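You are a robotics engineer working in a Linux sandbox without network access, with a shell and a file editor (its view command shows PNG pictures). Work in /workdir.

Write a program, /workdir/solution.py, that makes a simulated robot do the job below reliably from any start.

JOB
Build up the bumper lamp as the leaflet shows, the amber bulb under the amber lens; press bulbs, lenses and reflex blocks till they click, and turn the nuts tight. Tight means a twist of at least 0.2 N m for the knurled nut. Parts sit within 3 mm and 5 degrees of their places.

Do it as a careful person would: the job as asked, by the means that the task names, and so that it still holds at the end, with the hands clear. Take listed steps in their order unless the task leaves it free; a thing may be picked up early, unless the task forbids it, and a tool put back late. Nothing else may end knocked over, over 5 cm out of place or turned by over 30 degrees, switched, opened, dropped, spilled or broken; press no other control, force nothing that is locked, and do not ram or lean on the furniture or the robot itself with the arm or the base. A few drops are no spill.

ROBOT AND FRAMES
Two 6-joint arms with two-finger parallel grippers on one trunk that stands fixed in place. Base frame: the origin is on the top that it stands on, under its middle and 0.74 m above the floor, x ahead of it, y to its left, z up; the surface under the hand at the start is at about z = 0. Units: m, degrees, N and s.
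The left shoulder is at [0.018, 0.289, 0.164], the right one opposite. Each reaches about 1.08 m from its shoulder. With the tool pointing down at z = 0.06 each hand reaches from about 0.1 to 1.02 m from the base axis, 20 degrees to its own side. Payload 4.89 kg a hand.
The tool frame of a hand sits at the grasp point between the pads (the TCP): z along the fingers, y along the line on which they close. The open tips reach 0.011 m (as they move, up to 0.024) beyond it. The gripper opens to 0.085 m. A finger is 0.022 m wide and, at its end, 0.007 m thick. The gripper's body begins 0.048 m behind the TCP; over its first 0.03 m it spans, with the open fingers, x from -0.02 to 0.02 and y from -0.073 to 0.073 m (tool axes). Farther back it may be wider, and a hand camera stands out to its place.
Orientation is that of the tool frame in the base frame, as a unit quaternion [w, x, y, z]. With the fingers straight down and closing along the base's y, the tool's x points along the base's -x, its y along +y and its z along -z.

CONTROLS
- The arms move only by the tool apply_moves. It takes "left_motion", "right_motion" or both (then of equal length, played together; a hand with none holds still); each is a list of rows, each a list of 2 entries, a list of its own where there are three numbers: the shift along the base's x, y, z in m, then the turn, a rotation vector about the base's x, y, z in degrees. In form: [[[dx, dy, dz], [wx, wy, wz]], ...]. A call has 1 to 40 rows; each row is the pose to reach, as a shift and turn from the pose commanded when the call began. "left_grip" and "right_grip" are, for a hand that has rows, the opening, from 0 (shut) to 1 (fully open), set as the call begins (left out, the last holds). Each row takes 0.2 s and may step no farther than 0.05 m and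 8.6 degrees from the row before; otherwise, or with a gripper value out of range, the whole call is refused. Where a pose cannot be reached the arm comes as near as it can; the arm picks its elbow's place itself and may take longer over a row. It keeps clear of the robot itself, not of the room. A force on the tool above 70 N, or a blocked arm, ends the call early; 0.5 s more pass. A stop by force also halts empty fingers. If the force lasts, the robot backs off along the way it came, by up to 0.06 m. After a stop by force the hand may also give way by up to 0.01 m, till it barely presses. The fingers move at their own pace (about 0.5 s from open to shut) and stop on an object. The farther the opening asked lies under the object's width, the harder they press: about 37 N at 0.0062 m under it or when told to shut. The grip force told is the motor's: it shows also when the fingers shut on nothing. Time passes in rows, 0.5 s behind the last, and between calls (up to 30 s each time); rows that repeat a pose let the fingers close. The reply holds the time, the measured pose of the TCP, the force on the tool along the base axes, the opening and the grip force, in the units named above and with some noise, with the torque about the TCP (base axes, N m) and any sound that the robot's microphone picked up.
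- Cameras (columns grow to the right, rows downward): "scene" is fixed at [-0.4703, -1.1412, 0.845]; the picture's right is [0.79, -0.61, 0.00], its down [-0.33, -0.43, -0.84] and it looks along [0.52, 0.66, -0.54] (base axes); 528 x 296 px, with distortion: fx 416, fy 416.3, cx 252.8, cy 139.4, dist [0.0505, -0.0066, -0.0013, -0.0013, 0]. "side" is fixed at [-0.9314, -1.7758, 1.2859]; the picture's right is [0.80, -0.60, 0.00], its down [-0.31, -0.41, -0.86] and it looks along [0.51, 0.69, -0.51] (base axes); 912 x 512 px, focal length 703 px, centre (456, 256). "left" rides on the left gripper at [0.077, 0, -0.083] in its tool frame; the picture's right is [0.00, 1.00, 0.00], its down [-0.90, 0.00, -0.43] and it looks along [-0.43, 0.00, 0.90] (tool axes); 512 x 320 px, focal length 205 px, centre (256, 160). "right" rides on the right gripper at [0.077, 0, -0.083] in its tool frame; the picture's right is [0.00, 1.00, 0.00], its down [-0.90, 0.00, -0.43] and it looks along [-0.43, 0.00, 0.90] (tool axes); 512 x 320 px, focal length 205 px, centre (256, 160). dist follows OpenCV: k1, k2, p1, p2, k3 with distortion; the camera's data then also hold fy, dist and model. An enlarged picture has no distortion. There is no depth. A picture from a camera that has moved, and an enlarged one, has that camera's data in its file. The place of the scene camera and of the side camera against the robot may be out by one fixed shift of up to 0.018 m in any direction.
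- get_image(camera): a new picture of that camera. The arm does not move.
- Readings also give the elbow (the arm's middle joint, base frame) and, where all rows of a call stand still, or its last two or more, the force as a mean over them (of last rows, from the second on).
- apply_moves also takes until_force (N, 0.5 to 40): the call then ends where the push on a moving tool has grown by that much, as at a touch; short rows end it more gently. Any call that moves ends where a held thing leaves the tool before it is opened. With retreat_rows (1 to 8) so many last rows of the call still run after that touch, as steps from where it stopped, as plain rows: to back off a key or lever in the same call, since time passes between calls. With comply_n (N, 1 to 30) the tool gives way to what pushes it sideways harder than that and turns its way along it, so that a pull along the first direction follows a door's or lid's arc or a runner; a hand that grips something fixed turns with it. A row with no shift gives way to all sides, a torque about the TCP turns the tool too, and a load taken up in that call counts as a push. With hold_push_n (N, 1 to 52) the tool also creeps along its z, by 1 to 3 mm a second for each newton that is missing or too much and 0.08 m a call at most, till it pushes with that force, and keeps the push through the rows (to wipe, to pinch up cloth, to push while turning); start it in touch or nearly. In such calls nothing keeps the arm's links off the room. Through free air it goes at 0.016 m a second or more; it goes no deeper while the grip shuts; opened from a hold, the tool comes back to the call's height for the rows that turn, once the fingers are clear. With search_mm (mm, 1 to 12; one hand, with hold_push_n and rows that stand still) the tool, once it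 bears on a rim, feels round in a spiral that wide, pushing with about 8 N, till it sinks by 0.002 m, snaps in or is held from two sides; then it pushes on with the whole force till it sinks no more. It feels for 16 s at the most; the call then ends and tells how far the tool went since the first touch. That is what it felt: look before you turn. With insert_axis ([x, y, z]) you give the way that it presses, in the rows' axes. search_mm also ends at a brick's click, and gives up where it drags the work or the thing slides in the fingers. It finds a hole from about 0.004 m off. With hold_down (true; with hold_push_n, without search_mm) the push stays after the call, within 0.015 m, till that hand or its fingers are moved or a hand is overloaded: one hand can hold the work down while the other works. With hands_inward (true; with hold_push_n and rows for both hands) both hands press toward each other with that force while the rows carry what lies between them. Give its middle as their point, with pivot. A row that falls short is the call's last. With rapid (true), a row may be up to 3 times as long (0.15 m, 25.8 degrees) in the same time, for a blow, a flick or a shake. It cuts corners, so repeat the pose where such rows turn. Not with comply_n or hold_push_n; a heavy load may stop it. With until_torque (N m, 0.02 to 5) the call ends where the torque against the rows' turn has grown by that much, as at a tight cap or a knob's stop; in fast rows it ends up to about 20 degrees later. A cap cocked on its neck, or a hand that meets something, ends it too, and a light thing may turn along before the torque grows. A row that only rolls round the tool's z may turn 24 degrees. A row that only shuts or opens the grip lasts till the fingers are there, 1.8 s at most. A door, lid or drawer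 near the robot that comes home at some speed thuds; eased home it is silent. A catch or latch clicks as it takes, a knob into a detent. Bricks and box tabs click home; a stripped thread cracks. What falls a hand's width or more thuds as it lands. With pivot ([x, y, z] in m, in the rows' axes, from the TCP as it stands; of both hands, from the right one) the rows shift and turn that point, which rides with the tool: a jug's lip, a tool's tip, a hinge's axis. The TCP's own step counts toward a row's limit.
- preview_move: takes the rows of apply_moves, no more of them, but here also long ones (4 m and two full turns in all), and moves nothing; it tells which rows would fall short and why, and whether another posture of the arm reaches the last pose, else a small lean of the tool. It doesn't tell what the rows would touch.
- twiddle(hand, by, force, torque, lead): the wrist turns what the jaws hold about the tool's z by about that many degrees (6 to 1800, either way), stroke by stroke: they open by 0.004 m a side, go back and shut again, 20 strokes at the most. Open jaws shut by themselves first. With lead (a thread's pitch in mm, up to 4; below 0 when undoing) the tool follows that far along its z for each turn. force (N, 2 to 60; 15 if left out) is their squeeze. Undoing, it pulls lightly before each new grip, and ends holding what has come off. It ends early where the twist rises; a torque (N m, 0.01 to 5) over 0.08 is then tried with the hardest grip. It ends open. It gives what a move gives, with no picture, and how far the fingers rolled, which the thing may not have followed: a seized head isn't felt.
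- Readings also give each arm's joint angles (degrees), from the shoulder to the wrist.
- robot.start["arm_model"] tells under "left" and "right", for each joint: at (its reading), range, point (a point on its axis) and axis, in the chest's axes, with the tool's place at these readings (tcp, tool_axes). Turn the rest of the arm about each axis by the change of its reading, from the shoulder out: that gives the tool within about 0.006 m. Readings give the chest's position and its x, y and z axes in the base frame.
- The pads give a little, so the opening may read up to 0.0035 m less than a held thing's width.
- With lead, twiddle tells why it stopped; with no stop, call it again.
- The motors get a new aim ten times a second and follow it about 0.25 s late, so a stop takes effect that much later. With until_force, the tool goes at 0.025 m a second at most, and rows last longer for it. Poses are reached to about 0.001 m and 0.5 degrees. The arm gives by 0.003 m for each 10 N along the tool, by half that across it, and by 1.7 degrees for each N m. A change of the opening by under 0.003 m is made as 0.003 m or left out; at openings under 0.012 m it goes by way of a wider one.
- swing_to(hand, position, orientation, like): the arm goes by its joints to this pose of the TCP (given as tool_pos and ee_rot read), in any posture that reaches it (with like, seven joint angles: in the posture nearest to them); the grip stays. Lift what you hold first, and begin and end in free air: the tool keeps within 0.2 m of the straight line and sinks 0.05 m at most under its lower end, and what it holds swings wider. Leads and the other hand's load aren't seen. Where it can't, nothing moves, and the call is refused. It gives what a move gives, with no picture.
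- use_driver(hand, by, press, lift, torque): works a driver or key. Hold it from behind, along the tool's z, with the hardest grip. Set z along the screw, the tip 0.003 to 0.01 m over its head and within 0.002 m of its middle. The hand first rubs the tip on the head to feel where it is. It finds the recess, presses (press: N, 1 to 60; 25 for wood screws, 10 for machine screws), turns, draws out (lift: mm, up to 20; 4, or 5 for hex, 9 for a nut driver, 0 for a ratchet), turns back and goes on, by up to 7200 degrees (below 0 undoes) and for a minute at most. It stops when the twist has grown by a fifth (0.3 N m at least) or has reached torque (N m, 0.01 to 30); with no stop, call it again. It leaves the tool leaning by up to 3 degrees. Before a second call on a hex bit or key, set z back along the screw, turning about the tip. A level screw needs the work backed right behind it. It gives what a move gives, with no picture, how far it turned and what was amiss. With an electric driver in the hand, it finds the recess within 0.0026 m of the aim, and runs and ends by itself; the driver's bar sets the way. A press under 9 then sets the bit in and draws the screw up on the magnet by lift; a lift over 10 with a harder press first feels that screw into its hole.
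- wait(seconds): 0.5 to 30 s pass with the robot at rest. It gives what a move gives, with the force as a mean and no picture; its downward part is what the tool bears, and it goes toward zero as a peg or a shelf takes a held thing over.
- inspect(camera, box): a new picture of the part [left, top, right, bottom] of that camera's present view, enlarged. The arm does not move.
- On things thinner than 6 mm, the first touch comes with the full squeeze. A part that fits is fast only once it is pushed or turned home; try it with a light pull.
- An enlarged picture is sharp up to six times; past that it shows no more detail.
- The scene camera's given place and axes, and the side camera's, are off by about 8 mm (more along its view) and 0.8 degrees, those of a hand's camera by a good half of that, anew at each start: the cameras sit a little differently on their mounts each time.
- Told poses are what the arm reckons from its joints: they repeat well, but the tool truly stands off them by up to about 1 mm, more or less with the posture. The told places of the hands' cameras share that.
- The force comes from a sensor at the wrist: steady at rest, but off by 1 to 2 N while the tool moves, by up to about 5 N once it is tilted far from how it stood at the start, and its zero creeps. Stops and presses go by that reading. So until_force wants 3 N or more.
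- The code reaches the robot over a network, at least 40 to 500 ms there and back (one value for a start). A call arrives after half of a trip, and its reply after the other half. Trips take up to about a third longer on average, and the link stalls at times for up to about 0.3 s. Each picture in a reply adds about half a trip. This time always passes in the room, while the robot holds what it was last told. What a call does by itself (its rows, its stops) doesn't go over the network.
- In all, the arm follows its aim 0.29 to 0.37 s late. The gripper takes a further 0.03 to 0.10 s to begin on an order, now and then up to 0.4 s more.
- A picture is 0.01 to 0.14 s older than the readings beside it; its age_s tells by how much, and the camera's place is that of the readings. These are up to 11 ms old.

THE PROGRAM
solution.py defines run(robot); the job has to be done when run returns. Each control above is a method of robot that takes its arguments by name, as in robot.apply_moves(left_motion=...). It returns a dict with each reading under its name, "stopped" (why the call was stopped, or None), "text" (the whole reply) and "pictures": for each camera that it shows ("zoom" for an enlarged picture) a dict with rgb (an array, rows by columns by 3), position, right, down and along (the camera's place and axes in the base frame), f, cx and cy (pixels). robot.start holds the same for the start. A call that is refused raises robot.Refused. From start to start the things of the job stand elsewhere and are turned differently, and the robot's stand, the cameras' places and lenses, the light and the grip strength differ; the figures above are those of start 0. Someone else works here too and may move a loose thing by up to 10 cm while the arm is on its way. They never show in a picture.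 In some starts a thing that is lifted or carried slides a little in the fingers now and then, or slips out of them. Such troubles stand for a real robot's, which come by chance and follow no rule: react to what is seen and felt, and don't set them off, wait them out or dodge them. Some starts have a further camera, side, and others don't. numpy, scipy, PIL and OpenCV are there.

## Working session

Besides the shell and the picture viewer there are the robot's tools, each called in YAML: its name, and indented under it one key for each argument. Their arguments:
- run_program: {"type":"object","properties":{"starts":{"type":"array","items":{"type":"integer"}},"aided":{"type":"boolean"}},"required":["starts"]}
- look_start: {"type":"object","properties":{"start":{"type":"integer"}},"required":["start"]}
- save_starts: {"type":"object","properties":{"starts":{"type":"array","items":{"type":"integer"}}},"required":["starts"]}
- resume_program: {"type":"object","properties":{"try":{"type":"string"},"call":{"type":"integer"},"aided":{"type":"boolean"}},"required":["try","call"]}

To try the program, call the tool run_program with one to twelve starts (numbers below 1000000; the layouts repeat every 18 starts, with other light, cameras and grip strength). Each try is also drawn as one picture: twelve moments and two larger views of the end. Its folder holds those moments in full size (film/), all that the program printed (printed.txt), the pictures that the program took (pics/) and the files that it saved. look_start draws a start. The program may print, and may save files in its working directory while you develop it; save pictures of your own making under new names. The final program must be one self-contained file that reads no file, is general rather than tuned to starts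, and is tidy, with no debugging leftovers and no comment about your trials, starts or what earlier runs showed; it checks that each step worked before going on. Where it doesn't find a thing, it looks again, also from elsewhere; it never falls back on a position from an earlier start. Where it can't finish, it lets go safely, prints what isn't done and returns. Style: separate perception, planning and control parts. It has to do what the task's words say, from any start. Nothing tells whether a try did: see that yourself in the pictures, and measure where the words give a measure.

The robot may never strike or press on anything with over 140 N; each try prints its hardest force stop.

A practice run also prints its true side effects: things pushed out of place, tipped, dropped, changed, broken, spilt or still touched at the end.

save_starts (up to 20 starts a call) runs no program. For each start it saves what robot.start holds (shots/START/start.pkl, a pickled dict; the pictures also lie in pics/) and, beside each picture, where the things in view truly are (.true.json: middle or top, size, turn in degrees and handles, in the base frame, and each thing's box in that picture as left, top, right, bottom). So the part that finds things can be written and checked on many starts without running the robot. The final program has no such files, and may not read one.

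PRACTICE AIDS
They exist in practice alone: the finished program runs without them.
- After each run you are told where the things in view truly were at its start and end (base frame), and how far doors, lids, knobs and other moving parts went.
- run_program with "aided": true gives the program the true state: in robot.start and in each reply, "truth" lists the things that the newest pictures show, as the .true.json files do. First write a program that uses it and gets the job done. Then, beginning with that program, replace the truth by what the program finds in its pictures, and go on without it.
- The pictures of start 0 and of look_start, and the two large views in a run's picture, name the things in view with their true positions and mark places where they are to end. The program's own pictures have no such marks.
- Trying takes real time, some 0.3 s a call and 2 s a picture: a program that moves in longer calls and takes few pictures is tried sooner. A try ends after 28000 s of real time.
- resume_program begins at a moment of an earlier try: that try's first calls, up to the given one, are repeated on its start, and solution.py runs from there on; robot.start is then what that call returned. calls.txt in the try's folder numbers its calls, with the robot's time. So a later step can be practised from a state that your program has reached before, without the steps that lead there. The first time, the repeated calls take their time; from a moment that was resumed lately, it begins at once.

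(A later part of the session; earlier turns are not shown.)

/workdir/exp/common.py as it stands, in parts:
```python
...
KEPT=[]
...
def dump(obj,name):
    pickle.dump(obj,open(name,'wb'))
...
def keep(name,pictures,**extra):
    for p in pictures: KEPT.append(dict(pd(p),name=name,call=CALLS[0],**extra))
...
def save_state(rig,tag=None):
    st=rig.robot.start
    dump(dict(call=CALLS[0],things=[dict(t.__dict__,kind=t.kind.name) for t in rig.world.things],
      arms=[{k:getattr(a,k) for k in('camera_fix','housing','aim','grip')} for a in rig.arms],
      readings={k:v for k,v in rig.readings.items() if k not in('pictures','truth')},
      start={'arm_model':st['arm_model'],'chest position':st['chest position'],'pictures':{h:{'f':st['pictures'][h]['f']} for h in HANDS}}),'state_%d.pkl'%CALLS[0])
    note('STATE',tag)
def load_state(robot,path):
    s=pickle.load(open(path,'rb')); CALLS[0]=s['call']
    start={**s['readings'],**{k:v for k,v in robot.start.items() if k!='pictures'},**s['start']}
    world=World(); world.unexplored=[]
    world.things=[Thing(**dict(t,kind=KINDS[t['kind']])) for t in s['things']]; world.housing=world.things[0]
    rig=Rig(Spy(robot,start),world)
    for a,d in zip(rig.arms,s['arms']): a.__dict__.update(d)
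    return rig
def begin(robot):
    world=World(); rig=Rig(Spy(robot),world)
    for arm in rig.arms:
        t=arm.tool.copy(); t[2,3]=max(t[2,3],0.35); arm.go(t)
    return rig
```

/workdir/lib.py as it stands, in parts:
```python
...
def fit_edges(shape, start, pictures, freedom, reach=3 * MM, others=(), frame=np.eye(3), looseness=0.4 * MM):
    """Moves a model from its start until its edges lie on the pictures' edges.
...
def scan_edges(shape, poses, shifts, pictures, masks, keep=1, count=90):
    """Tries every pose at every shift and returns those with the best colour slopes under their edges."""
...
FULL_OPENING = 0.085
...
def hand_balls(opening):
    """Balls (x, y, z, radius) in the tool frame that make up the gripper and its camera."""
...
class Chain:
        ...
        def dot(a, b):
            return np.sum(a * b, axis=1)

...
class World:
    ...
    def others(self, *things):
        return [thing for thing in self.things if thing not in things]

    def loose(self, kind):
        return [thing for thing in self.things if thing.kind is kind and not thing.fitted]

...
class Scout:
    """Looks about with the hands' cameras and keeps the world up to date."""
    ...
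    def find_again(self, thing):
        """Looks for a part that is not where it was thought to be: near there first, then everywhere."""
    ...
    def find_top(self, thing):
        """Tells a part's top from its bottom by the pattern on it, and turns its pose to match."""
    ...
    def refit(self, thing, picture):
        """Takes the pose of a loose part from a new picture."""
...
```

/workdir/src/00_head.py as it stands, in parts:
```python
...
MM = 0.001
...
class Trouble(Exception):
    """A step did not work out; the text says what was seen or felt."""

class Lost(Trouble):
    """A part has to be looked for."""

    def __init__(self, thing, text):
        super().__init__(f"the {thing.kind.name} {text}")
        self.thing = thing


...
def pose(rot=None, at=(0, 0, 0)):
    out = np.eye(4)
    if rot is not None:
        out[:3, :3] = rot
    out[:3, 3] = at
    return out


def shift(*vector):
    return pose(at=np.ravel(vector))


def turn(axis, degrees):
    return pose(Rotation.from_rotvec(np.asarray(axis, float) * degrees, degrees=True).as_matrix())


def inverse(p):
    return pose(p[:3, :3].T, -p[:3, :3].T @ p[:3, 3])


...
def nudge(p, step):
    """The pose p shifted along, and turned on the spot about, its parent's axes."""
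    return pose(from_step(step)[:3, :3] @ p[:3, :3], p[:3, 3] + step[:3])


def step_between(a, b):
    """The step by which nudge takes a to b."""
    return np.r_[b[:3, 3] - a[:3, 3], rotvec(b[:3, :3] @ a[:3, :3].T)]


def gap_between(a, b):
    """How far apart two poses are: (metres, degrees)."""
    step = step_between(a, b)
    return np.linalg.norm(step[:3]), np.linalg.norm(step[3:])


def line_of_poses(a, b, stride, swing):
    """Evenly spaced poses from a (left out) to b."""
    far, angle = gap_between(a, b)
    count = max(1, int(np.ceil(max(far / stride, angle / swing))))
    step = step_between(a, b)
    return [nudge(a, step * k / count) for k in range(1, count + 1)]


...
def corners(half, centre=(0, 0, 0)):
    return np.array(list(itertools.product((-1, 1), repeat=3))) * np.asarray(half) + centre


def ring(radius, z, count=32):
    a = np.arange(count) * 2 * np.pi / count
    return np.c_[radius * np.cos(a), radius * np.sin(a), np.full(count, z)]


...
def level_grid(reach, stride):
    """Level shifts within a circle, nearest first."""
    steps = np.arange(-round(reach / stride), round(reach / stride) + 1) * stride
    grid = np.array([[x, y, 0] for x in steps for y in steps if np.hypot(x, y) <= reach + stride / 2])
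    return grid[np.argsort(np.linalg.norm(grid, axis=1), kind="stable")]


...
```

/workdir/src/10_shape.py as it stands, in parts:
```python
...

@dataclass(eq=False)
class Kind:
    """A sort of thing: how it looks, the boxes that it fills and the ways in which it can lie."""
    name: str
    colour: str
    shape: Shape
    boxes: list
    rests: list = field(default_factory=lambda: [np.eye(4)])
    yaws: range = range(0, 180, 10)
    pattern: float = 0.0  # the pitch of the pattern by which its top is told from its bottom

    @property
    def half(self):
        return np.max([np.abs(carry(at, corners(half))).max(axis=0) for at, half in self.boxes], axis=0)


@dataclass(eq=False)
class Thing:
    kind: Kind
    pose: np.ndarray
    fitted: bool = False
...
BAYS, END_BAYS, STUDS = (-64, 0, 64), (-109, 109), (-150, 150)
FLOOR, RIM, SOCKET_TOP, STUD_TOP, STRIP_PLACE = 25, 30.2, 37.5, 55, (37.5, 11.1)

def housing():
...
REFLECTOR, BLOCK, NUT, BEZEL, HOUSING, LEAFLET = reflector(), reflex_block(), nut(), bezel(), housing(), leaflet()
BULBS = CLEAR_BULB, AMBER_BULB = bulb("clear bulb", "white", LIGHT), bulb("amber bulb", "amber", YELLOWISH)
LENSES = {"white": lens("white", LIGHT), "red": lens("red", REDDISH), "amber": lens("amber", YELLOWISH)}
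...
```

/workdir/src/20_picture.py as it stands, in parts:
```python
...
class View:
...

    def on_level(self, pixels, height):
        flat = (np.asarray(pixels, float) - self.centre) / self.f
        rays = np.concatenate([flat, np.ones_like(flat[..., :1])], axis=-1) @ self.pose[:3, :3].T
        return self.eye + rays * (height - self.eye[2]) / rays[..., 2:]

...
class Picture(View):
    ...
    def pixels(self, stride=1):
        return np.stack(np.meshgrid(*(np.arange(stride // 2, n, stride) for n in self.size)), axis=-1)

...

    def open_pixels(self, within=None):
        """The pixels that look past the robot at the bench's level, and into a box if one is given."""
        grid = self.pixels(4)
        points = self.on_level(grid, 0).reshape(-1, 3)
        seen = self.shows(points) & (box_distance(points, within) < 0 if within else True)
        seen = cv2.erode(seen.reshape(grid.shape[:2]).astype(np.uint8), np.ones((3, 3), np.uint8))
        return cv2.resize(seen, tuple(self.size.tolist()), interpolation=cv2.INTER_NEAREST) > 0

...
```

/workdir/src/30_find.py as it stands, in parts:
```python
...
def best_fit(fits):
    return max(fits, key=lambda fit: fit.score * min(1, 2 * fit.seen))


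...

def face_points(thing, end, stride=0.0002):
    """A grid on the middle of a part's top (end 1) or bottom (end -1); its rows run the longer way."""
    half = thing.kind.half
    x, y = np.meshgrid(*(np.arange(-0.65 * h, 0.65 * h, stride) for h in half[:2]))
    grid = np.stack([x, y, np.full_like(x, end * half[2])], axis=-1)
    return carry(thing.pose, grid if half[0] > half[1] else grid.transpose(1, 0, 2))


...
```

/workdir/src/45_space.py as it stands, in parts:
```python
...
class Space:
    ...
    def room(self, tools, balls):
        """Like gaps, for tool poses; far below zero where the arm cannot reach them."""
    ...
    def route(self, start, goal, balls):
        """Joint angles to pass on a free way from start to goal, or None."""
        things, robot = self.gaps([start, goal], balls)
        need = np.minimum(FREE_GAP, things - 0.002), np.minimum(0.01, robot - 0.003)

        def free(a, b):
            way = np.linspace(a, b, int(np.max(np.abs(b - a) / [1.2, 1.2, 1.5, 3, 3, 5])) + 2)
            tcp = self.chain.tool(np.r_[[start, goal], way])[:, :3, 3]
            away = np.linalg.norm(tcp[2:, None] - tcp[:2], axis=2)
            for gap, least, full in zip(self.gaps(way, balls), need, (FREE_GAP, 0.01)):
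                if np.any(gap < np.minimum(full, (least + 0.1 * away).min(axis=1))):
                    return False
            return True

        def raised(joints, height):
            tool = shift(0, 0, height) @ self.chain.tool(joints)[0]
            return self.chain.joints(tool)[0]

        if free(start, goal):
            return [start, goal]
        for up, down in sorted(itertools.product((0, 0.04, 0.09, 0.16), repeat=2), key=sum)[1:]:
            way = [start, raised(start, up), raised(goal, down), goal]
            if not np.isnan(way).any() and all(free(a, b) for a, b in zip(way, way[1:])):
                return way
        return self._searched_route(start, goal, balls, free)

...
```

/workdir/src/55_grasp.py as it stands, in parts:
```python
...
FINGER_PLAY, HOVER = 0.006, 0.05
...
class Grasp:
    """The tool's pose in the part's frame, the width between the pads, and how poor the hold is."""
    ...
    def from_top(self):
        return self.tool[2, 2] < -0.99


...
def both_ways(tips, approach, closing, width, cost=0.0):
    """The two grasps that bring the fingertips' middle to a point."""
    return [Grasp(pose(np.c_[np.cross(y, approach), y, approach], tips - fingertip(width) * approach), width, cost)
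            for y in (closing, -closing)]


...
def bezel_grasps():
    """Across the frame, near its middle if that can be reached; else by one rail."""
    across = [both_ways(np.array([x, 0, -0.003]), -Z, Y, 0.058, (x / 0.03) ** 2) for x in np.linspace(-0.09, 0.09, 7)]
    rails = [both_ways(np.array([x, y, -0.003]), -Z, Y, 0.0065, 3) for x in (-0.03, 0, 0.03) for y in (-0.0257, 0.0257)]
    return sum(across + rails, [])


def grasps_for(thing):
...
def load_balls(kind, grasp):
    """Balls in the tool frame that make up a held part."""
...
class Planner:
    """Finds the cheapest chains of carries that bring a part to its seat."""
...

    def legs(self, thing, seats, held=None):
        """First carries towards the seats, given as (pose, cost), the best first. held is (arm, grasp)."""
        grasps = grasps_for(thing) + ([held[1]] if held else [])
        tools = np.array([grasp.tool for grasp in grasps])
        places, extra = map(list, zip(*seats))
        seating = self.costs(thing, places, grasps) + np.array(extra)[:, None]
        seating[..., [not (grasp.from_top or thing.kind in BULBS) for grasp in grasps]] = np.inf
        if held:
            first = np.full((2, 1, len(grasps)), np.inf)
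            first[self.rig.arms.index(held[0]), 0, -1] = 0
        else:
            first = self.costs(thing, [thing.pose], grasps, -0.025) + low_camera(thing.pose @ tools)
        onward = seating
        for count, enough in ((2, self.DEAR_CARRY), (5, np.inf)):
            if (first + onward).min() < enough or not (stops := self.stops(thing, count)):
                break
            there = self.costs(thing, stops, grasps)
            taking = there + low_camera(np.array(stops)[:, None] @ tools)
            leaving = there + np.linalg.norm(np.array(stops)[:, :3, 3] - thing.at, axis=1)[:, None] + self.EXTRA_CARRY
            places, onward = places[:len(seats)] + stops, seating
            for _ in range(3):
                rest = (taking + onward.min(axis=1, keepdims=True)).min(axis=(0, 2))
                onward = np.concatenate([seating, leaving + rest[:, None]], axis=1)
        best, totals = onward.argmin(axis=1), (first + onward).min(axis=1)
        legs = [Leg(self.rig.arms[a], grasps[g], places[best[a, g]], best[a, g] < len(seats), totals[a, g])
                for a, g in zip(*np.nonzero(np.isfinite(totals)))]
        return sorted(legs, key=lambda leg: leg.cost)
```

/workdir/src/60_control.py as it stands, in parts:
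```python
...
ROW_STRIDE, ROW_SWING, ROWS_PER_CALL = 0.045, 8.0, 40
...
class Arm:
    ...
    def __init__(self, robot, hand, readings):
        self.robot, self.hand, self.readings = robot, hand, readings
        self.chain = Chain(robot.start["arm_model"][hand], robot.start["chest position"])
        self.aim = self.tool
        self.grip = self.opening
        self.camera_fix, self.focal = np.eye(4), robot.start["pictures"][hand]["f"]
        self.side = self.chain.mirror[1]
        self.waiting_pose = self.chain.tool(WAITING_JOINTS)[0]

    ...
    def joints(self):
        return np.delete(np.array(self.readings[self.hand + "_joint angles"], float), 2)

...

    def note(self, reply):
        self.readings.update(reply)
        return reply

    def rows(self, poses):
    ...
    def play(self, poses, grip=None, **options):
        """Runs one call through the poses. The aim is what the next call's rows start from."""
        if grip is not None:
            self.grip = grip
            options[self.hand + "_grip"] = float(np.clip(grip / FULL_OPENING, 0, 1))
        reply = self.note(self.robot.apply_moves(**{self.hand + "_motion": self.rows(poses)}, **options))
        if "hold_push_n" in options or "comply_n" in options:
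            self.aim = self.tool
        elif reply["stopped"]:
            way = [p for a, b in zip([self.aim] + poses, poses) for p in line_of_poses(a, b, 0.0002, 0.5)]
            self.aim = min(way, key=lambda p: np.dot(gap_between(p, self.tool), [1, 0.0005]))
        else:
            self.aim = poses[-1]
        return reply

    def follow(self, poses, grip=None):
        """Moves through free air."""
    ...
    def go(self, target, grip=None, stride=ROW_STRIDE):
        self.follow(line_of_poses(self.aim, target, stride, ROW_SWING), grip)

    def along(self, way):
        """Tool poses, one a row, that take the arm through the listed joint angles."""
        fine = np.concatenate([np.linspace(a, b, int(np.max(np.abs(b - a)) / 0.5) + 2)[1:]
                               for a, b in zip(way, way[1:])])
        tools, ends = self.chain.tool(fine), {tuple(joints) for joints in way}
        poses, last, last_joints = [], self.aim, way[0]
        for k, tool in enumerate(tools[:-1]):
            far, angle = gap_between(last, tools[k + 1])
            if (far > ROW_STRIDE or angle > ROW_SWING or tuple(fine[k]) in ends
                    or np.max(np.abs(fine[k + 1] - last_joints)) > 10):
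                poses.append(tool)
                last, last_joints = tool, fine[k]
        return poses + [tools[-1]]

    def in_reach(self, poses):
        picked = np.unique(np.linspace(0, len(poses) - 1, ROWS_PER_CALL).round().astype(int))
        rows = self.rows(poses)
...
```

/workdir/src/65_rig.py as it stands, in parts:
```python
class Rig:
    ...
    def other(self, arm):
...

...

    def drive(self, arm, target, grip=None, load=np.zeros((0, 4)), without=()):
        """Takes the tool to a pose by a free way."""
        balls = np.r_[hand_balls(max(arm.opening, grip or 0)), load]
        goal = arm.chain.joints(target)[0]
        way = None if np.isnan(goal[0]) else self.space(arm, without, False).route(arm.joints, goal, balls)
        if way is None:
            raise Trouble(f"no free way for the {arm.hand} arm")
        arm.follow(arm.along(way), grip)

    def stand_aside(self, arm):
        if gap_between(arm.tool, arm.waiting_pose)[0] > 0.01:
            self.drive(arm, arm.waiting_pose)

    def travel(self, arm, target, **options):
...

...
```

```bash
cd /workdir && python3 - <<'E'
p='src/60_control.py'; s=open(p).read()
s=s.replace('''    def along(self, way):''','''    def aim_for(self, target):
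        """The aim that takes the tool to the target, allowing for how it stands off its aim now."""
        return nudge(self.aim, step_between(self.tool, target))

    def feel(self, target, force, stride):
        """Moves straight to the target, but stops where the push has grown by force. Tells whether it touched."""
        poses = line_of_poses(self.aim, self.aim_for(target), stride, 2)
        return any(self.play(poses[k:k + ROWS_PER_CALL], until_force=force)["stopped"]
                   for k in range(0, len(poses), ROWS_PER_CALL))

    def set_grip(self, opening):
        self.play([self.aim], opening)

    def rise(self, height, grip=None):
        self.go(raised(self.aim, height), grip)

    def along(self, way):''')
s=s.replace('''        self.readings.update(reply)
''','''        self.readings.update(reply)
        self.heard += str(reply.get("heard", ""))
''').replace("def note(self, reply)","def read(self, reply)").replace("self.note(","self.read(")
s=s.replace("        self.grip = self.opening\n","        self.grip, self.heard, self.housing = self.opening, \"\", None\n")
open(p,'w').write(s)
p='src/00_head.py'; s=open(p).read()
s=s.replace('''def inverse(p):''','''def raised(p, height):
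    return shift(0, 0, height) @ p


def inverse(p):''')
open(p,'w').write(s)
p='src/45_space.py'; s=open(p).read()
s=s.replace('''        def raised(joints, height):
            tool = shift(0, 0, height) @ self.chain.tool(joints)[0]
            return self.chain.joints(tool)[0]
''','''        def above(joints, height):
            return self.chain.joints(raised(self.chain.tool(joints)[0], height))[0]
''').replace("[start, raised(start, up), raised(goal, down), goal]","[start, above(start, up), above(goal, down), goal]")
open(p,'w').write(s)
p='src/65_rig.py'; s=open(p).read()
a=s.index("    def drive("); b=s.index("    def stand_aside")
s=s[:a]+'''    def drive(self, arm, target, grip=None, load=np.zeros((0, 4)), without=(), onward=()):
        """Takes the tool to a pose by a free way. Near the robot itself, that and the onward poses are previewed."""
        balls = np.r_[hand_balls(arm.opening), hand_balls(arm.opening if grip is None else grip), load]
        space, goal = self.space(arm, without, False), arm.chain.joints(target)[0]
        way = None if np.isnan(goal[0]) else space.route(arm.joints, goal, balls)
        if way is None:
            raise NoWay(f"no free way for the {arm.hand} arm")
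        poses = arm.along(way)
        if space.room([target, *onward], balls)[1].min() < 0.007 and not arm.in_reach(poses + list(onward)):
            raise NoWay(f"the {arm.hand} arm would meet the robot")
        arm.follow(poses, grip)

'''+s[b:]
open(p,'w').write(s)
p='src/00_head.py'; s=open(p).read()
s=s.replace('''class Lost(Trouble):''','''class NoWay(Trouble):
    """A move was given up before it began."""


class Lost(Trouble):''')
open(p,'w').write(s)
p='src/55_grasp.py'; s=open(p).read()
s=s.replace('''    """Across the frame, near its middle if that can be reached; else by one rail."""
    across = [both_ways(np.array([x, 0, -0.003]), -Z, Y, 0.058, (x / 0.03) ** 2) for x in np.linspace(-0.09, 0.09, 7)]
    rails = [both_ways(np.array([x, y, -0.003]), -Z, Y, 0.0065, 3) for x in (-0.03, 0, 0.03) for y in (-0.0257, 0.0257)]
    return sum(across + rails, [])
''','''    """Across the frame or else by one rail; so far from the middle that the camera sees the window's end."""
    across = [both_ways(np.array([x, 0, -0.003]), -Z, Y, 0.058, (x / 0.04) ** 2) for x in (0.035, 0.06, 0.09)]
    rails = [both_ways(np.array([0.035, y, -0.003]), -Z, Y, 0.0065, 3) for y in (-0.0257, 0.0257)]
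    outward = [grasp for pair in across + rails for grasp in pair if grasp.tool[0, 0] > 0]
    return outward + [Grasp(turn(Z, 180) @ grasp.tool, grasp.width, grasp.cost) for grasp in outward]
''')
s=s.replace('''@dataclass
class Leg:''','''@dataclass(eq=False)
class Seat:
    """A place in the housing, x along it in millimetres, and the kind of part that goes there."""
    kind: Kind
    x: float

    def poses(self, housing):
        """The part's poses when it is home; they differ by the part's symmetry."""
        home = housing @ shift(self.x * MM, 0, FITTINGS[self.kind].height * MM)
        return [home @ turn(Z, yaw) for yaw in range(0, 360, 30 if self.kind is NUT else 180)]

    def goals(self, housing):
        """Where the hand may let go of the part, each pose with its cost."""
        return [(raised(home, short * MM), 0.3 * k) for home in self.poses(housing)
                for k, short in enumerate(FITTINGS[self.kind].let_go)]


@dataclass
class Leg:''')
s=s.replace('''    def legs(self, thing, seats, held=None):
        """First carries towards the seats, given as (pose, cost), the best first. held is (arm, grasp)."""
''','''    def top_touches(self, thing, grasps):
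        """(arm, tool pose) for those of the grasps that can be had on a part in its seat, the best first."""
        costs = self.costs(thing, [thing.pose], grasps)[:, 0]
        costs += [[2.0 * (arm is not self.rig.working)] for arm in self.rig.arms]
        return [(self.rig.arms[a], thing.pose @ grasps[g].tool)
                for a, g in sorted(zip(*np.nonzero(np.isfinite(costs))), key=lambda index: costs[index])]

    def legs(self, thing, seat, held=None):
        """First carries towards the seat, the best first. held is the arm and the grasp that hold the part."""
        seats = seat.goals(self.world.housing.pose)
''')
open(p,'w').write(s)
p='src/10_shape.py'; s=open(p).read()
s+='''

@dataclass
class Fitting:
    """How a part goes in. Heights are those of its middle: at home, and from there up."""
    height: float
    hover: float
    entry: float
    push: float
    clicks: bool = False
    let_go: tuple = (0,)


FITTINGS = {REFLECTOR: Fitting(34.3, 30, 17, 8),
            **dict.fromkeys(BULBS, Fitting(49, 28, 13, 10, True, (1.5, 3, 4.5))),
            **dict.fromkeys(LENSES.values(), Fitting(50.5, 64, 10, 10, True)),
            BLOCK: Fitting(37, 64, 10, 10, True),
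            BEZEL: Fitting(36, 58, 28, 10),
            NUT: Fitting(49.5, 28, 18, 4, False, (13,))}
'''
s=s.replace("FLOOR, RIM, SOCKET_TOP, STUD_TOP, STRIP_PLACE = 25,","FLOOR, RIM, SOCKET_TOP, STUD_TOP, STRIP_PLACE = 24,")
open(p,'w').write(s)
p='src/30_find.py'; s=open(p).read()
s=s.replace('''def face_points(''','''def held_fit(kind, expected, picture):
    """Fits a part between the pads, where it may have slid and turned."""
    axes, slack = picture.tool[:3, :3], 4 if kind in BULBS else 1
    freedom = [0.003, 0.0007, 0.003, slack, 5, slack]
    poses = [nudge(expected, np.r_[0, 0, 0, angle * axes[:, 1]]) for angle in range(-20, 21, 4)]
    shifts = level_grid(0.0105, 0.0015)[:, [0, 2, 1]] @ axes.T
    starts = [expected] + scan_edges(kind.shape, poses, shifts, [picture], [picture.open_pixels(level=None)], keep=2)
    return best_fit([fit_edges(kind.shape, at, [picture], freedom, 2 * MM, frame=axes) for at in starts])


def face_points(''')
open(p,'w').write(s)
p='src/20_picture.py'; s=open(p).read()
s=s.replace('''    def on_level(self, pixels, height):
        flat = (np.asarray(pixels, float) - self.centre) / self.f
        rays = np.concatenate([flat, np.ones_like(flat[..., :1])], axis=-1) @ self.pose[:3, :3].T
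''','''    def rays(self, pixels):
        flat = (np.asarray(pixels, float) - self.centre) / self.f
        return np.concatenate([flat, np.ones_like(flat[..., :1])], axis=-1) @ self.pose[:3, :3].T

    def on_level(self, pixels, height):
        rays = self.rays(pixels)
''')
s=s.replace('''    def open_pixels(self, within=None):
        """The pixels that look past the robot at the bench's level, and into a box if one is given."""
        grid = self.pixels(4)
        points = self.on_level(grid, 0).reshape(-1, 3)
''','''    def open_pixels(self, within=None, level=0.0):
        """The pixels that look past the robot at a level (None: at the hand's distance), and into a box if given."""
        grid = self.pixels(4)
        points = (self.eye + 0.13 * self.rays(grid) if level is None else self.on_level(grid, level)).reshape(-1, 3)
''')
open(p,'w').write(s)
E
cat > src/80_work.py <<'E'


FIRM_SQUEEZE = 0.0065


class Worker:
    """Takes parts, carries them and makes them fast."""

    def __init__(self, rig, scout):
        self.rig, self.world, self.scout, self.planner = rig, rig.world, scout, Planner(rig)
        self.held = None  # the arm, the thing and the grasp

    def bring(self, seat):
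        """Brings a part of the seat's kind into the seat, by way of the bench where it has to be taken anew."""
        for _ in range(8):
            thing, legs = self.choose(seat)
            for leg in legs[:12]:
                try:
                    note("leg", thing.kind.name, leg.arm.hand, leg.final, leg.cost, leg.grasp.tool, leg.place)
                    if (self.held or self.take(thing, leg)) and self.deliver(leg, seat):
                        return thing
                    break
                except NoWay as trouble:
                    note(trouble)
                    if self.held and leg.grasp is not self.held[2]:
                        break
            else:
                raise Trouble(f"no way was found to bring the {thing.kind.name} to its seat")
        raise Trouble(f"the {seat.kind.name} did not get to its seat")

    def choose(self, seat):
        """The part that is easiest to bring, and the ways to begin."""
        if self.held:
            arm, thing, grasp = self.held
            return thing, self.planner.legs(thing, seat, (arm, grasp))
        options = []
        for thing in sorted(self.world.loose(seat.kind), key=lambda t: np.linalg.norm(t.at - self.world.housing.at)):
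            if thing.kind.pattern and not thing.top_known:
                self.scout.find_top(thing)
            options.append((thing, self.planner.legs(thing, seat)))
            if options[-1][1] and options[-1][1][0].final:
                return options[-1]
        return min(options, key=lambda option: option[1][0].cost if option[1] else np.inf)

    def take(self, thing, leg):
        """Looks at the part from just above it and grips it. False if it lies otherwise than planned for."""
        arm, planned = leg.arm, thing.pose @ leg.grasp.tool
        opening = min(FULL_OPENING, leg.grasp.width + 2 * FINGER_PLAY)
        self.rig.travel(arm, raised(planned, HOVER), grip=opening, onward=[planned])
        self.scout.refit(thing, self.rig.picture(arm, thing.corners(0.01)))
        grasp = min(grasps_for(thing), key=lambda g: np.dot(gap_between(thing.pose @ g.tool, planned), [1, 0.001]))
        target = thing.pose @ grasp.tool
        far, angle = gap_between(target, planned)
        if far > 0.004 or angle > 6:
            return False
        arm.go(arm.aim_for(raised(target, 0.03)))
        touched = arm.feel(target, 6, 0.005)
        note("down", touched, step_between(target, arm.tool))
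        if touched and arm.tool[2, 3] > target[2, 3] + 0.003:
            arm.rise(HOVER)
            raise Lost(thing, "could not be reached: the fingers met something")
        arm.set_grip(max(0.0, grasp.width - FIRM_SQUEEZE))
        note("shut", arm.opening, grasp.width)
        if not self.grips(arm, grasp):
            arm.set_grip(opening)
            arm.rise(HOVER)
            raise Lost(thing, "was not gripped as planned")
        self.held = arm, thing, Grasp(grasp.tool, grasp.width)
        arm.rise(HOVER)
        return True

    @staticmethod
    def grips(arm, grasp):
        return -0.004 < arm.opening - grasp.width < 0.003 and arm.readings[arm.hand + "_finger_force"] > 5

    def deliver(self, leg, seat):
        """Carries the held part to the leg's place and leaves it there. True once it is in its seat."""
        arm, thing, grasp = self.held
        place = leg.place
        if leg.final:
            place = arm.housing @ inverse(self.world.housing.pose) @ place
        home = seat.poses(arm.housing)[0][2, 3]
        height = home + FITTINGS[thing.kind].hover * MM - place[2, 3] if leg.final else 0.035
        self.rig.travel(arm, raised(place @ grasp.tool, height), load=load_balls(thing.kind, grasp), without=[thing])
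        if leg.final:
            return self.insert(place, seat)
        self.look_in_hand()
        self.set_down(place)
        return False

    def look_in_hand(self, also=np.zeros((0, 3))):
        """Measures how the part sits between the pads. Returns the picture."""
        arm, thing, grasp = self.held
        thing.pose = arm.tool @ inverse(grasp.tool)
        picture = self.rig.picture(arm, np.r_[thing.corners(0.008), also])
        fit = held_fit(thing.kind, thing.pose, picture)
        keep("held", [picture], kind=thing.kind.name, at=fit.pose, start=thing.pose, housing=arm.housing)
        note("in hand", fit.score, fit.seen, inverse(arm.tool) @ fit.pose @ grasp.tool)
        if fit.score > 0.45:
            thing.pose, grasp.tool = fit.pose, inverse(fit.pose) @ arm.tool
        return picture

    def set_down(self, place):
        arm, thing, grasp = self.held
        target = place @ grasp.tool
        arm.go(arm.aim_for(raised(target, 0.02)))
        touched = arm.feel(raised(target, -0.004), 4, 0.002)
        note("set down", touched, step_between(target, arm.tool))
        if arm.tool[2, 3] > target[2, 3] + 0.006:
            self.world.unexplored.append((place, np.full(3, 0.03)))
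            arm.rise(HOVER)
            raise Trouble("something lies where the part was to be set down")
        self.let_go(place, 2 * FINGER_PLAY)

    def let_go(self, place, play):
        arm, thing, grasp = self.held
        self.held, thing.pose = None, place
        arm.set_grip(min(FULL_OPENING, grasp.width + play))
        arm.rise(HOVER)

    def insert(self, place, seat):
        """Lowers the held part into its seat; where it catches, looks again and then feels for the way in."""
        arm, thing, grasp = self.held
        fitting, arm.heard = FITTINGS[thing.kind], ""
        home = seat.poses(arm.housing)[0][2, 3]
        hover, entry = (home + height * MM - place[2, 3] for height in (fitting.hover, fitting.entry))
        for attempt in range(3):
            picture = self.look_in_hand(place[:3, 3] + corners([0.03, 0.03, 0]))
            fit = fit_edges(HOUSING.shape, arm.housing, [picture], [0.0006, 0.0006, 0.0006, 0.03, 0.03, 0.1], 1.5 * MM,
                            [thing] + [other for other in self.world.things if other.fitted])
            note("housing", fit.score, fit.seen, step_between(arm.housing, fit.pose))
            target = place @ grasp.tool
            if not self.planner.fits_there(arm, thing, place, grasp):
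                return False
            arm.go(arm.aim_for(raised(target, hover)))
            caught = hover - entry > 0.02 and arm.feel(raised(target, entry), fitting.push, 0.005)
            if not caught:
                arm.go(arm.aim_for(raised(target, entry)))
                note("entry", step_between(target, arm.tool))
                arm.feel(raised(target, -0.002), fitting.push, 0.001)
            note("inserted", caught, step_between(target, arm.tool), arm.heard)
            if attempt and arm.tool[2, 3] > target[2, 3] + 0.003:
                reply = arm.play([arm.aim] * 2, hold_push_n=fitting.push + 2, search_mm=4, insert_axis=[0, 0, -1])
                note("searched", step_between(target, arm.tool), arm.heard)
            if arm.tool[2, 3] < target[2, 3] + 0.003:
                if thing.kind is not NUT:
                    self.let_go(arm.tool @ inverse(grasp.tool), 0.008)
                return True
            arm.go(raised(target, hover))
        raise Trouble(f"the {thing.kind.name} would not go into its seat")

    def check_seat(self, arm, thing, seat):
        """Makes sure by a picture that the part stands in its seat."""
        home = min(seat.poses(arm.housing), key=lambda home: gap_between(home, thing.pose)[1])
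        thing.pose = home
        picture = self.rig.picture(arm, thing.corners(0.012))
        fit = fit_edges(thing.kind.shape, home, [picture], [0.002, 0.002, 0.003, 3, 3, 3], 3 * MM, self.world.others(thing))
        keep("seated", [picture], kind=thing.kind.name, at=fit.pose)
        note("seated", fit.score, fit.seen, step_between(home, fit.pose))

    def press(self, thing, seat):
        """Presses on the part's top with the shut fingertips, harder and harder, till it clicks."""
        top = thing.kind.half[2] * Z
        heard = self.rig.working.heard
        thing.pose = seat.poses(self.world.housing.pose)[0]
        grasps = [grasp for closing in ring(1, 0, 8)[:4] for grasp in both_ways(top, -Z, closing, 0.0)]
        arm, tool = self.reach(self.planner.top_touches(thing, grasps), 0.0)
        self.check_seat(arm, thing, seat)
        arm.heard = heard
        arm.go(arm.aim_for(raised(tool, 0.014)))
        arm.feel(raised(tool, -0.004), 4, 0.0015)
        note("touch", step_between(tool, arm.tool))
        for force in (25, 40):
            if "snap" not in arm.heard:
                arm.feel(raised(tool, -0.02), force, 0.001)
                note("press", force, step_between(tool, arm.tool), arm.heard)
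        if "snap" not in arm.heard:
            arm.play([arm.aim] * 15, hold_push_n=52)
            note("press", 52, step_between(tool, arm.tool), arm.heard)
        arm.rise(HOVER)
        if "snap" not in arm.heard:
            raise Trouble(f"the {thing.kind.name} did not click")

    def reach(self, touches, grip):
        """Takes an arm to above the first of the tool poses that it can get to."""
        for arm, tool in touches:
            tool = arm.housing @ inverse(self.world.housing.pose) @ tool
            try:
                self.rig.travel(arm, raised(tool, 0.04), grip=grip)
                return arm, tool
            except NoWay:
                continue
        raise Trouble("the seat cannot be reached from above")
E
python3 - <<'E'
p='/workdir/src/55_grasp.py'; s=open(p).read()
s=s.replace('''    def top_touches(''','''    def fits_there(self, arm, thing, place, grasp):
        return np.isfinite(self.costs(thing, [place], [grasp])[self.rig.arms.index(arm)]).all()

    def top_touches(''').replace("return self.tool[2, 2] < -0.99","return self.tool[2, 2] < -0.96")
open(p,'w').write(s)
E
cat > exp/m3.py <<'E'
def run(robot):
    rig=load_state(robot,'/workdir/runs/015_start7/state_209.pkl'); w=rig.world; scout=Scout(rig); wk=Worker(rig,scout)
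    t=[t for t in w.things if t.kind is AMBER_BULB][0]; t.fitted=False; t.pose=shift(.328,.114,0)@AMBER_BULB.rests[0]
    for t in w.things:
        if t.kind is LENSES['amber']: t.pose[:2,3]=.231,-.498
        if t.kind is LENSES['white']: t.pose[:2,3]=.021,-.267
    try:
        seats=[Seat(AMBER_BULB,64)]+[Seat(LENSES[c],x) for c,x in zip(('white','red','amber'),BAYS)]+[Seat(BLOCK,x) for x in END_BAYS]+[Seat(BEZEL,0)]
        for seat in seats:
            for k in range(3):
                try:
                    t=wk.bring(seat)
                    if FITTINGS[t.kind].clicks: wk.press(t,seat)
                    else: wk.check_seat(rig.working,t,seat)
                    t.fitted=True; save_state(rig); break
                except Lost as e:
                    note('LOST',e); scout.find_again(e.thing)
    finally: dump(KEPT,'kept.pkl')
E
python3 build.py exp/common.py exp/m3.py
```

```text
(no output)
```

resume_program:
  try: "015_start7"
  call: 209

```text
start 7: the program crashed; ended at 578 s after 32 calls; force stops 0; side effects: bl bulb0 is still touched; picture: runs/016_start7/film.png
truly, at the start (base frame, m): chrome reflector middle [0.32, 0.318, 0.01], turned -122.0 degrees; chrome reflector middle [0.042, 0.234, 0.01], turned -33.0 degrees; chrome reflector middle [0.139, 0.239, 0.01], turned 89.0 degrees; lamp bezel middle [0.417, -0.09, 0.015], turned 92.0 degrees; amber bulb middle [0.328, 0.114, 0.01], turned 34.0 degrees; clear bulb middle [0.242, 0.208, 0.01], turned -111.0 degrees; clear bulb middle [0.383, 0.23, 0.012], turned 139.0 degrees; amber lamp lens middle [0.231, -0.498, 0.022], turned 9.0 degrees; red lamp lens middle [0.372, -0.313, 0.022], turned 97.0 degrees; white lamp lens middle [0.021, -0.267, 0.022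], turned 8.0 degrees; red reflex block middle [0.263, -0.317, 0.013], turned -108.0 degrees; red reflex block middle [0.317, -0.585, 0.013], turned -170.0 degrees; knurled nut middle [0.444, -0.491, 0.008], turned -43.0 degrees; knurled nut middle [0.264, -0.39, 0.008], turned -52.0 degrees; leaflet middle [0.575, -0.047, 0.133], turned -93.0 degrees; parts box middle [0.645, -0.57, 0.05], turned -86.0 degrees
truly, at the end (base frame, m): chrome reflector middle [0.249, 0.015, 0.034], turned 90.0 degrees; chrome reflector middle [0.25, -0.051, 0.034], turned 90.0 degrees; chrome reflector middle [0.249, -0.114, 0.034], turned -90.0 degrees; lamp bezel middle [0.417, -0.09, 0.015], turned 92.0 degrees; amber bulb middle [0.251, 0.015, 0.075], turned 47.0 degrees; clear bulb middle [0.25, -0.114, 0.049], turned -89.0 degrees; clear bulb middle [0.25, -0.05, 0.049], turned 92.0 degrees; amber lamp lens middle [0.231, -0.498, 0.022], turned 9.0 degrees; red lamp lens middle [0.372, -0.313, 0.022], turned 97.0 degrees; white lamp lens middle [0.021, -0.267, 0.022], turned 8.0 degrees; red reflex block middle [0.263, -0.317, 0.013], turned -108.0 degrees; red reflex block middle [0.317, -0.585, 0.013], turned -170.0 degrees; knurled nut middle [0.444, -0.491, 0.008], turned -43.0 degrees; knurled nut middle [0.264, -0.39, 0.008], turned -52.0 degrees; bezel rest middle [0.37, -0.05, 0.006], turned -90.0 degrees; bulb stand middle [0.418, 0.206, 0.008], turned -95.0 degrees
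Traceback (most recent call last):
  File "solution.py", line 2008, in run
    t=wk.bring(seat)
  File "solution.py", line 1764, in bring
    if (self.held or self.take(thing, leg)) and self.deliver(leg, seat):
                                                ~~~~~~~~~~~~^^^^^^^^^^^
  File "solution.py", line 1830, in deliver
    return self.insert(place, seat)
           ~~~~~~~~~~~^^^^^^^^^^^^^
  File "solution.py", line 1894, in insert
    raise Trouble(f"the {thing.kind.name} would not go into its seat")
<run_path>.Trouble: the amber bulb would not go into its seat
```

```bash
cd /workdir && ls && ls src exp tmp runs && wc -l src/*.py && cat runs/016_start7/log.txt | tail -60
```

```text
build.py
exp
lib.py
pics
runs
shots
solution.py
src
start0
tmp
exp:
close.py
common.py
explore.py
m.py
m1.py
m2.py
m3.py
selfcol.py
survey.py

runs:
002_start1
003_start0
004_start0
005_start0
006_start0
007_start0
008_start0
009_start1
010_start2
011_start10
011_start11
011_start15
011_start16
011_start31
011_start4
011_start50
011_start6
011_start7
011_start8
011_start9
012_start7
013_start7
014_start7
015_start7
016_start7

src:
00_head.py
10_shape.py
20_picture.py
25_edges.py
30_find.py
40_kin.py
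45_space.py
50_world.py
55_grasp.py
60_control.py
65_rig.py
70_scout.py
80_work.py

tmp:
a.png
b.png
big.py
cstat.py
dev.py
dimfit.py
ends.png
ends.py
ends2.py
ends3.py
ends4.py
fix1.pkl
h3.pkl
hfit.py
hfit2.py
hfit3.py
hfit4.py
m0.png
m1.png
mkworlds.py
mont.py
p0.txt
p1.txt
pfit.py
pfit2.py
plantest.py
propfit.py
pt2.py
pt3.py
rec.py
rep.py
rfit.py
sc.py
showk.py
tri.py
truth.py
worlds.pkl
  148 src/00_head.py
  224 src/10_shape.py
  150 src/20_picture.py
  133 src/25_edges.py
  198 src/30_find.py
  127 src/40_kin.py
  117 src/45_space.py
   47 src/50_world.py
  213 src/55_grasp.py
  125 src/60_control.py
   74 src/65_rig.py
  188 src/70_scout.py
  193 src/80_work.py
 1937 total
 120 #209 leg amber bulb right True 4.261 [-16.9 -4.5 21.2 -17.0 129.1 7.9] [250.0 13.6 52.2 -0.0 0.1 -90.1]
 122 #211 refit amber bulb 0.06412 0.925 [-11.2 -2.0 0.0 -1.3 0.1 -4.2]
 122 #211 LOST the amber bulb is not where it was
 125 #214 spot [0.34 0.172 0.012] ((0.84 amber bulb 0.93))
 125 #214 leg amber bulb left True 4.806 [-14.3 -6.8 23.8 -30.8 137.2 11.2] [250.0 13.6 50.7 -0.0 0.1 -90.1]
 137 #219 refit amber bulb 0.8047 0.9167 [-0.1 -1.2 0.8 -20.6 34.2 -0.6]
 139 #221 down False [-0.2 -0.2 -0.1 -0.0 0.0 -0.3]
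 140 #222 shut 0.0192 0.02
 146 #225 in hand 0.8021 0.5917 [1.5 -1.3 -0.2 -1.5 -1.7 -1.6]
 146 #225 housing 0.73 0.0625 [-0.2 -0.1 -0.2 0.0 -0.0 0.0]
 148 #227 entry [-0.0 0.0 11.5 0.0 -0.1 -0.3]
 150 #228 inserted False [-0.1 0.1 8.9 0.1 -0.2 -0.2] 
 152 #230 in hand 0.6183 0.6 [-1.4 -0.4 0.7 -0.3 2.1 0.1]
 152 #230 housing 0.8016 0.075 [-0.2 -0.0 -0.2 -0.0 -0.0 0.0]
 155 #232 entry [-0.8 -0.0 11.3 -0.0 0.1 -0.1]
 156 #233 inserted False [-0.4 0.2 8.6 -0.2 -0.2 -0.1] 
 174 #234 searched [0.8 -1.0 5.4 -0.1 -0.2 1.2] 
 176 #236 in hand 0.6111 0.7125 [-2.1 -0.9 -4.2 -1.9 4.7 -2.5]
 176 #236 housing 0.7137 0.05417 [-0.2 -0.1 -0.2 -0.0 -0.0 0.0]
 178 #238 entry [-0.1 -0.1 11.9 0.1 -0.1 0.0]
 180 #239 inserted False [-0.4 -0.2 8.8 -0.2 -0.5 -0.0] 
 197 #240 searched [0.5 0.5 6.6 -0.6 -0.3 0.8] 
```

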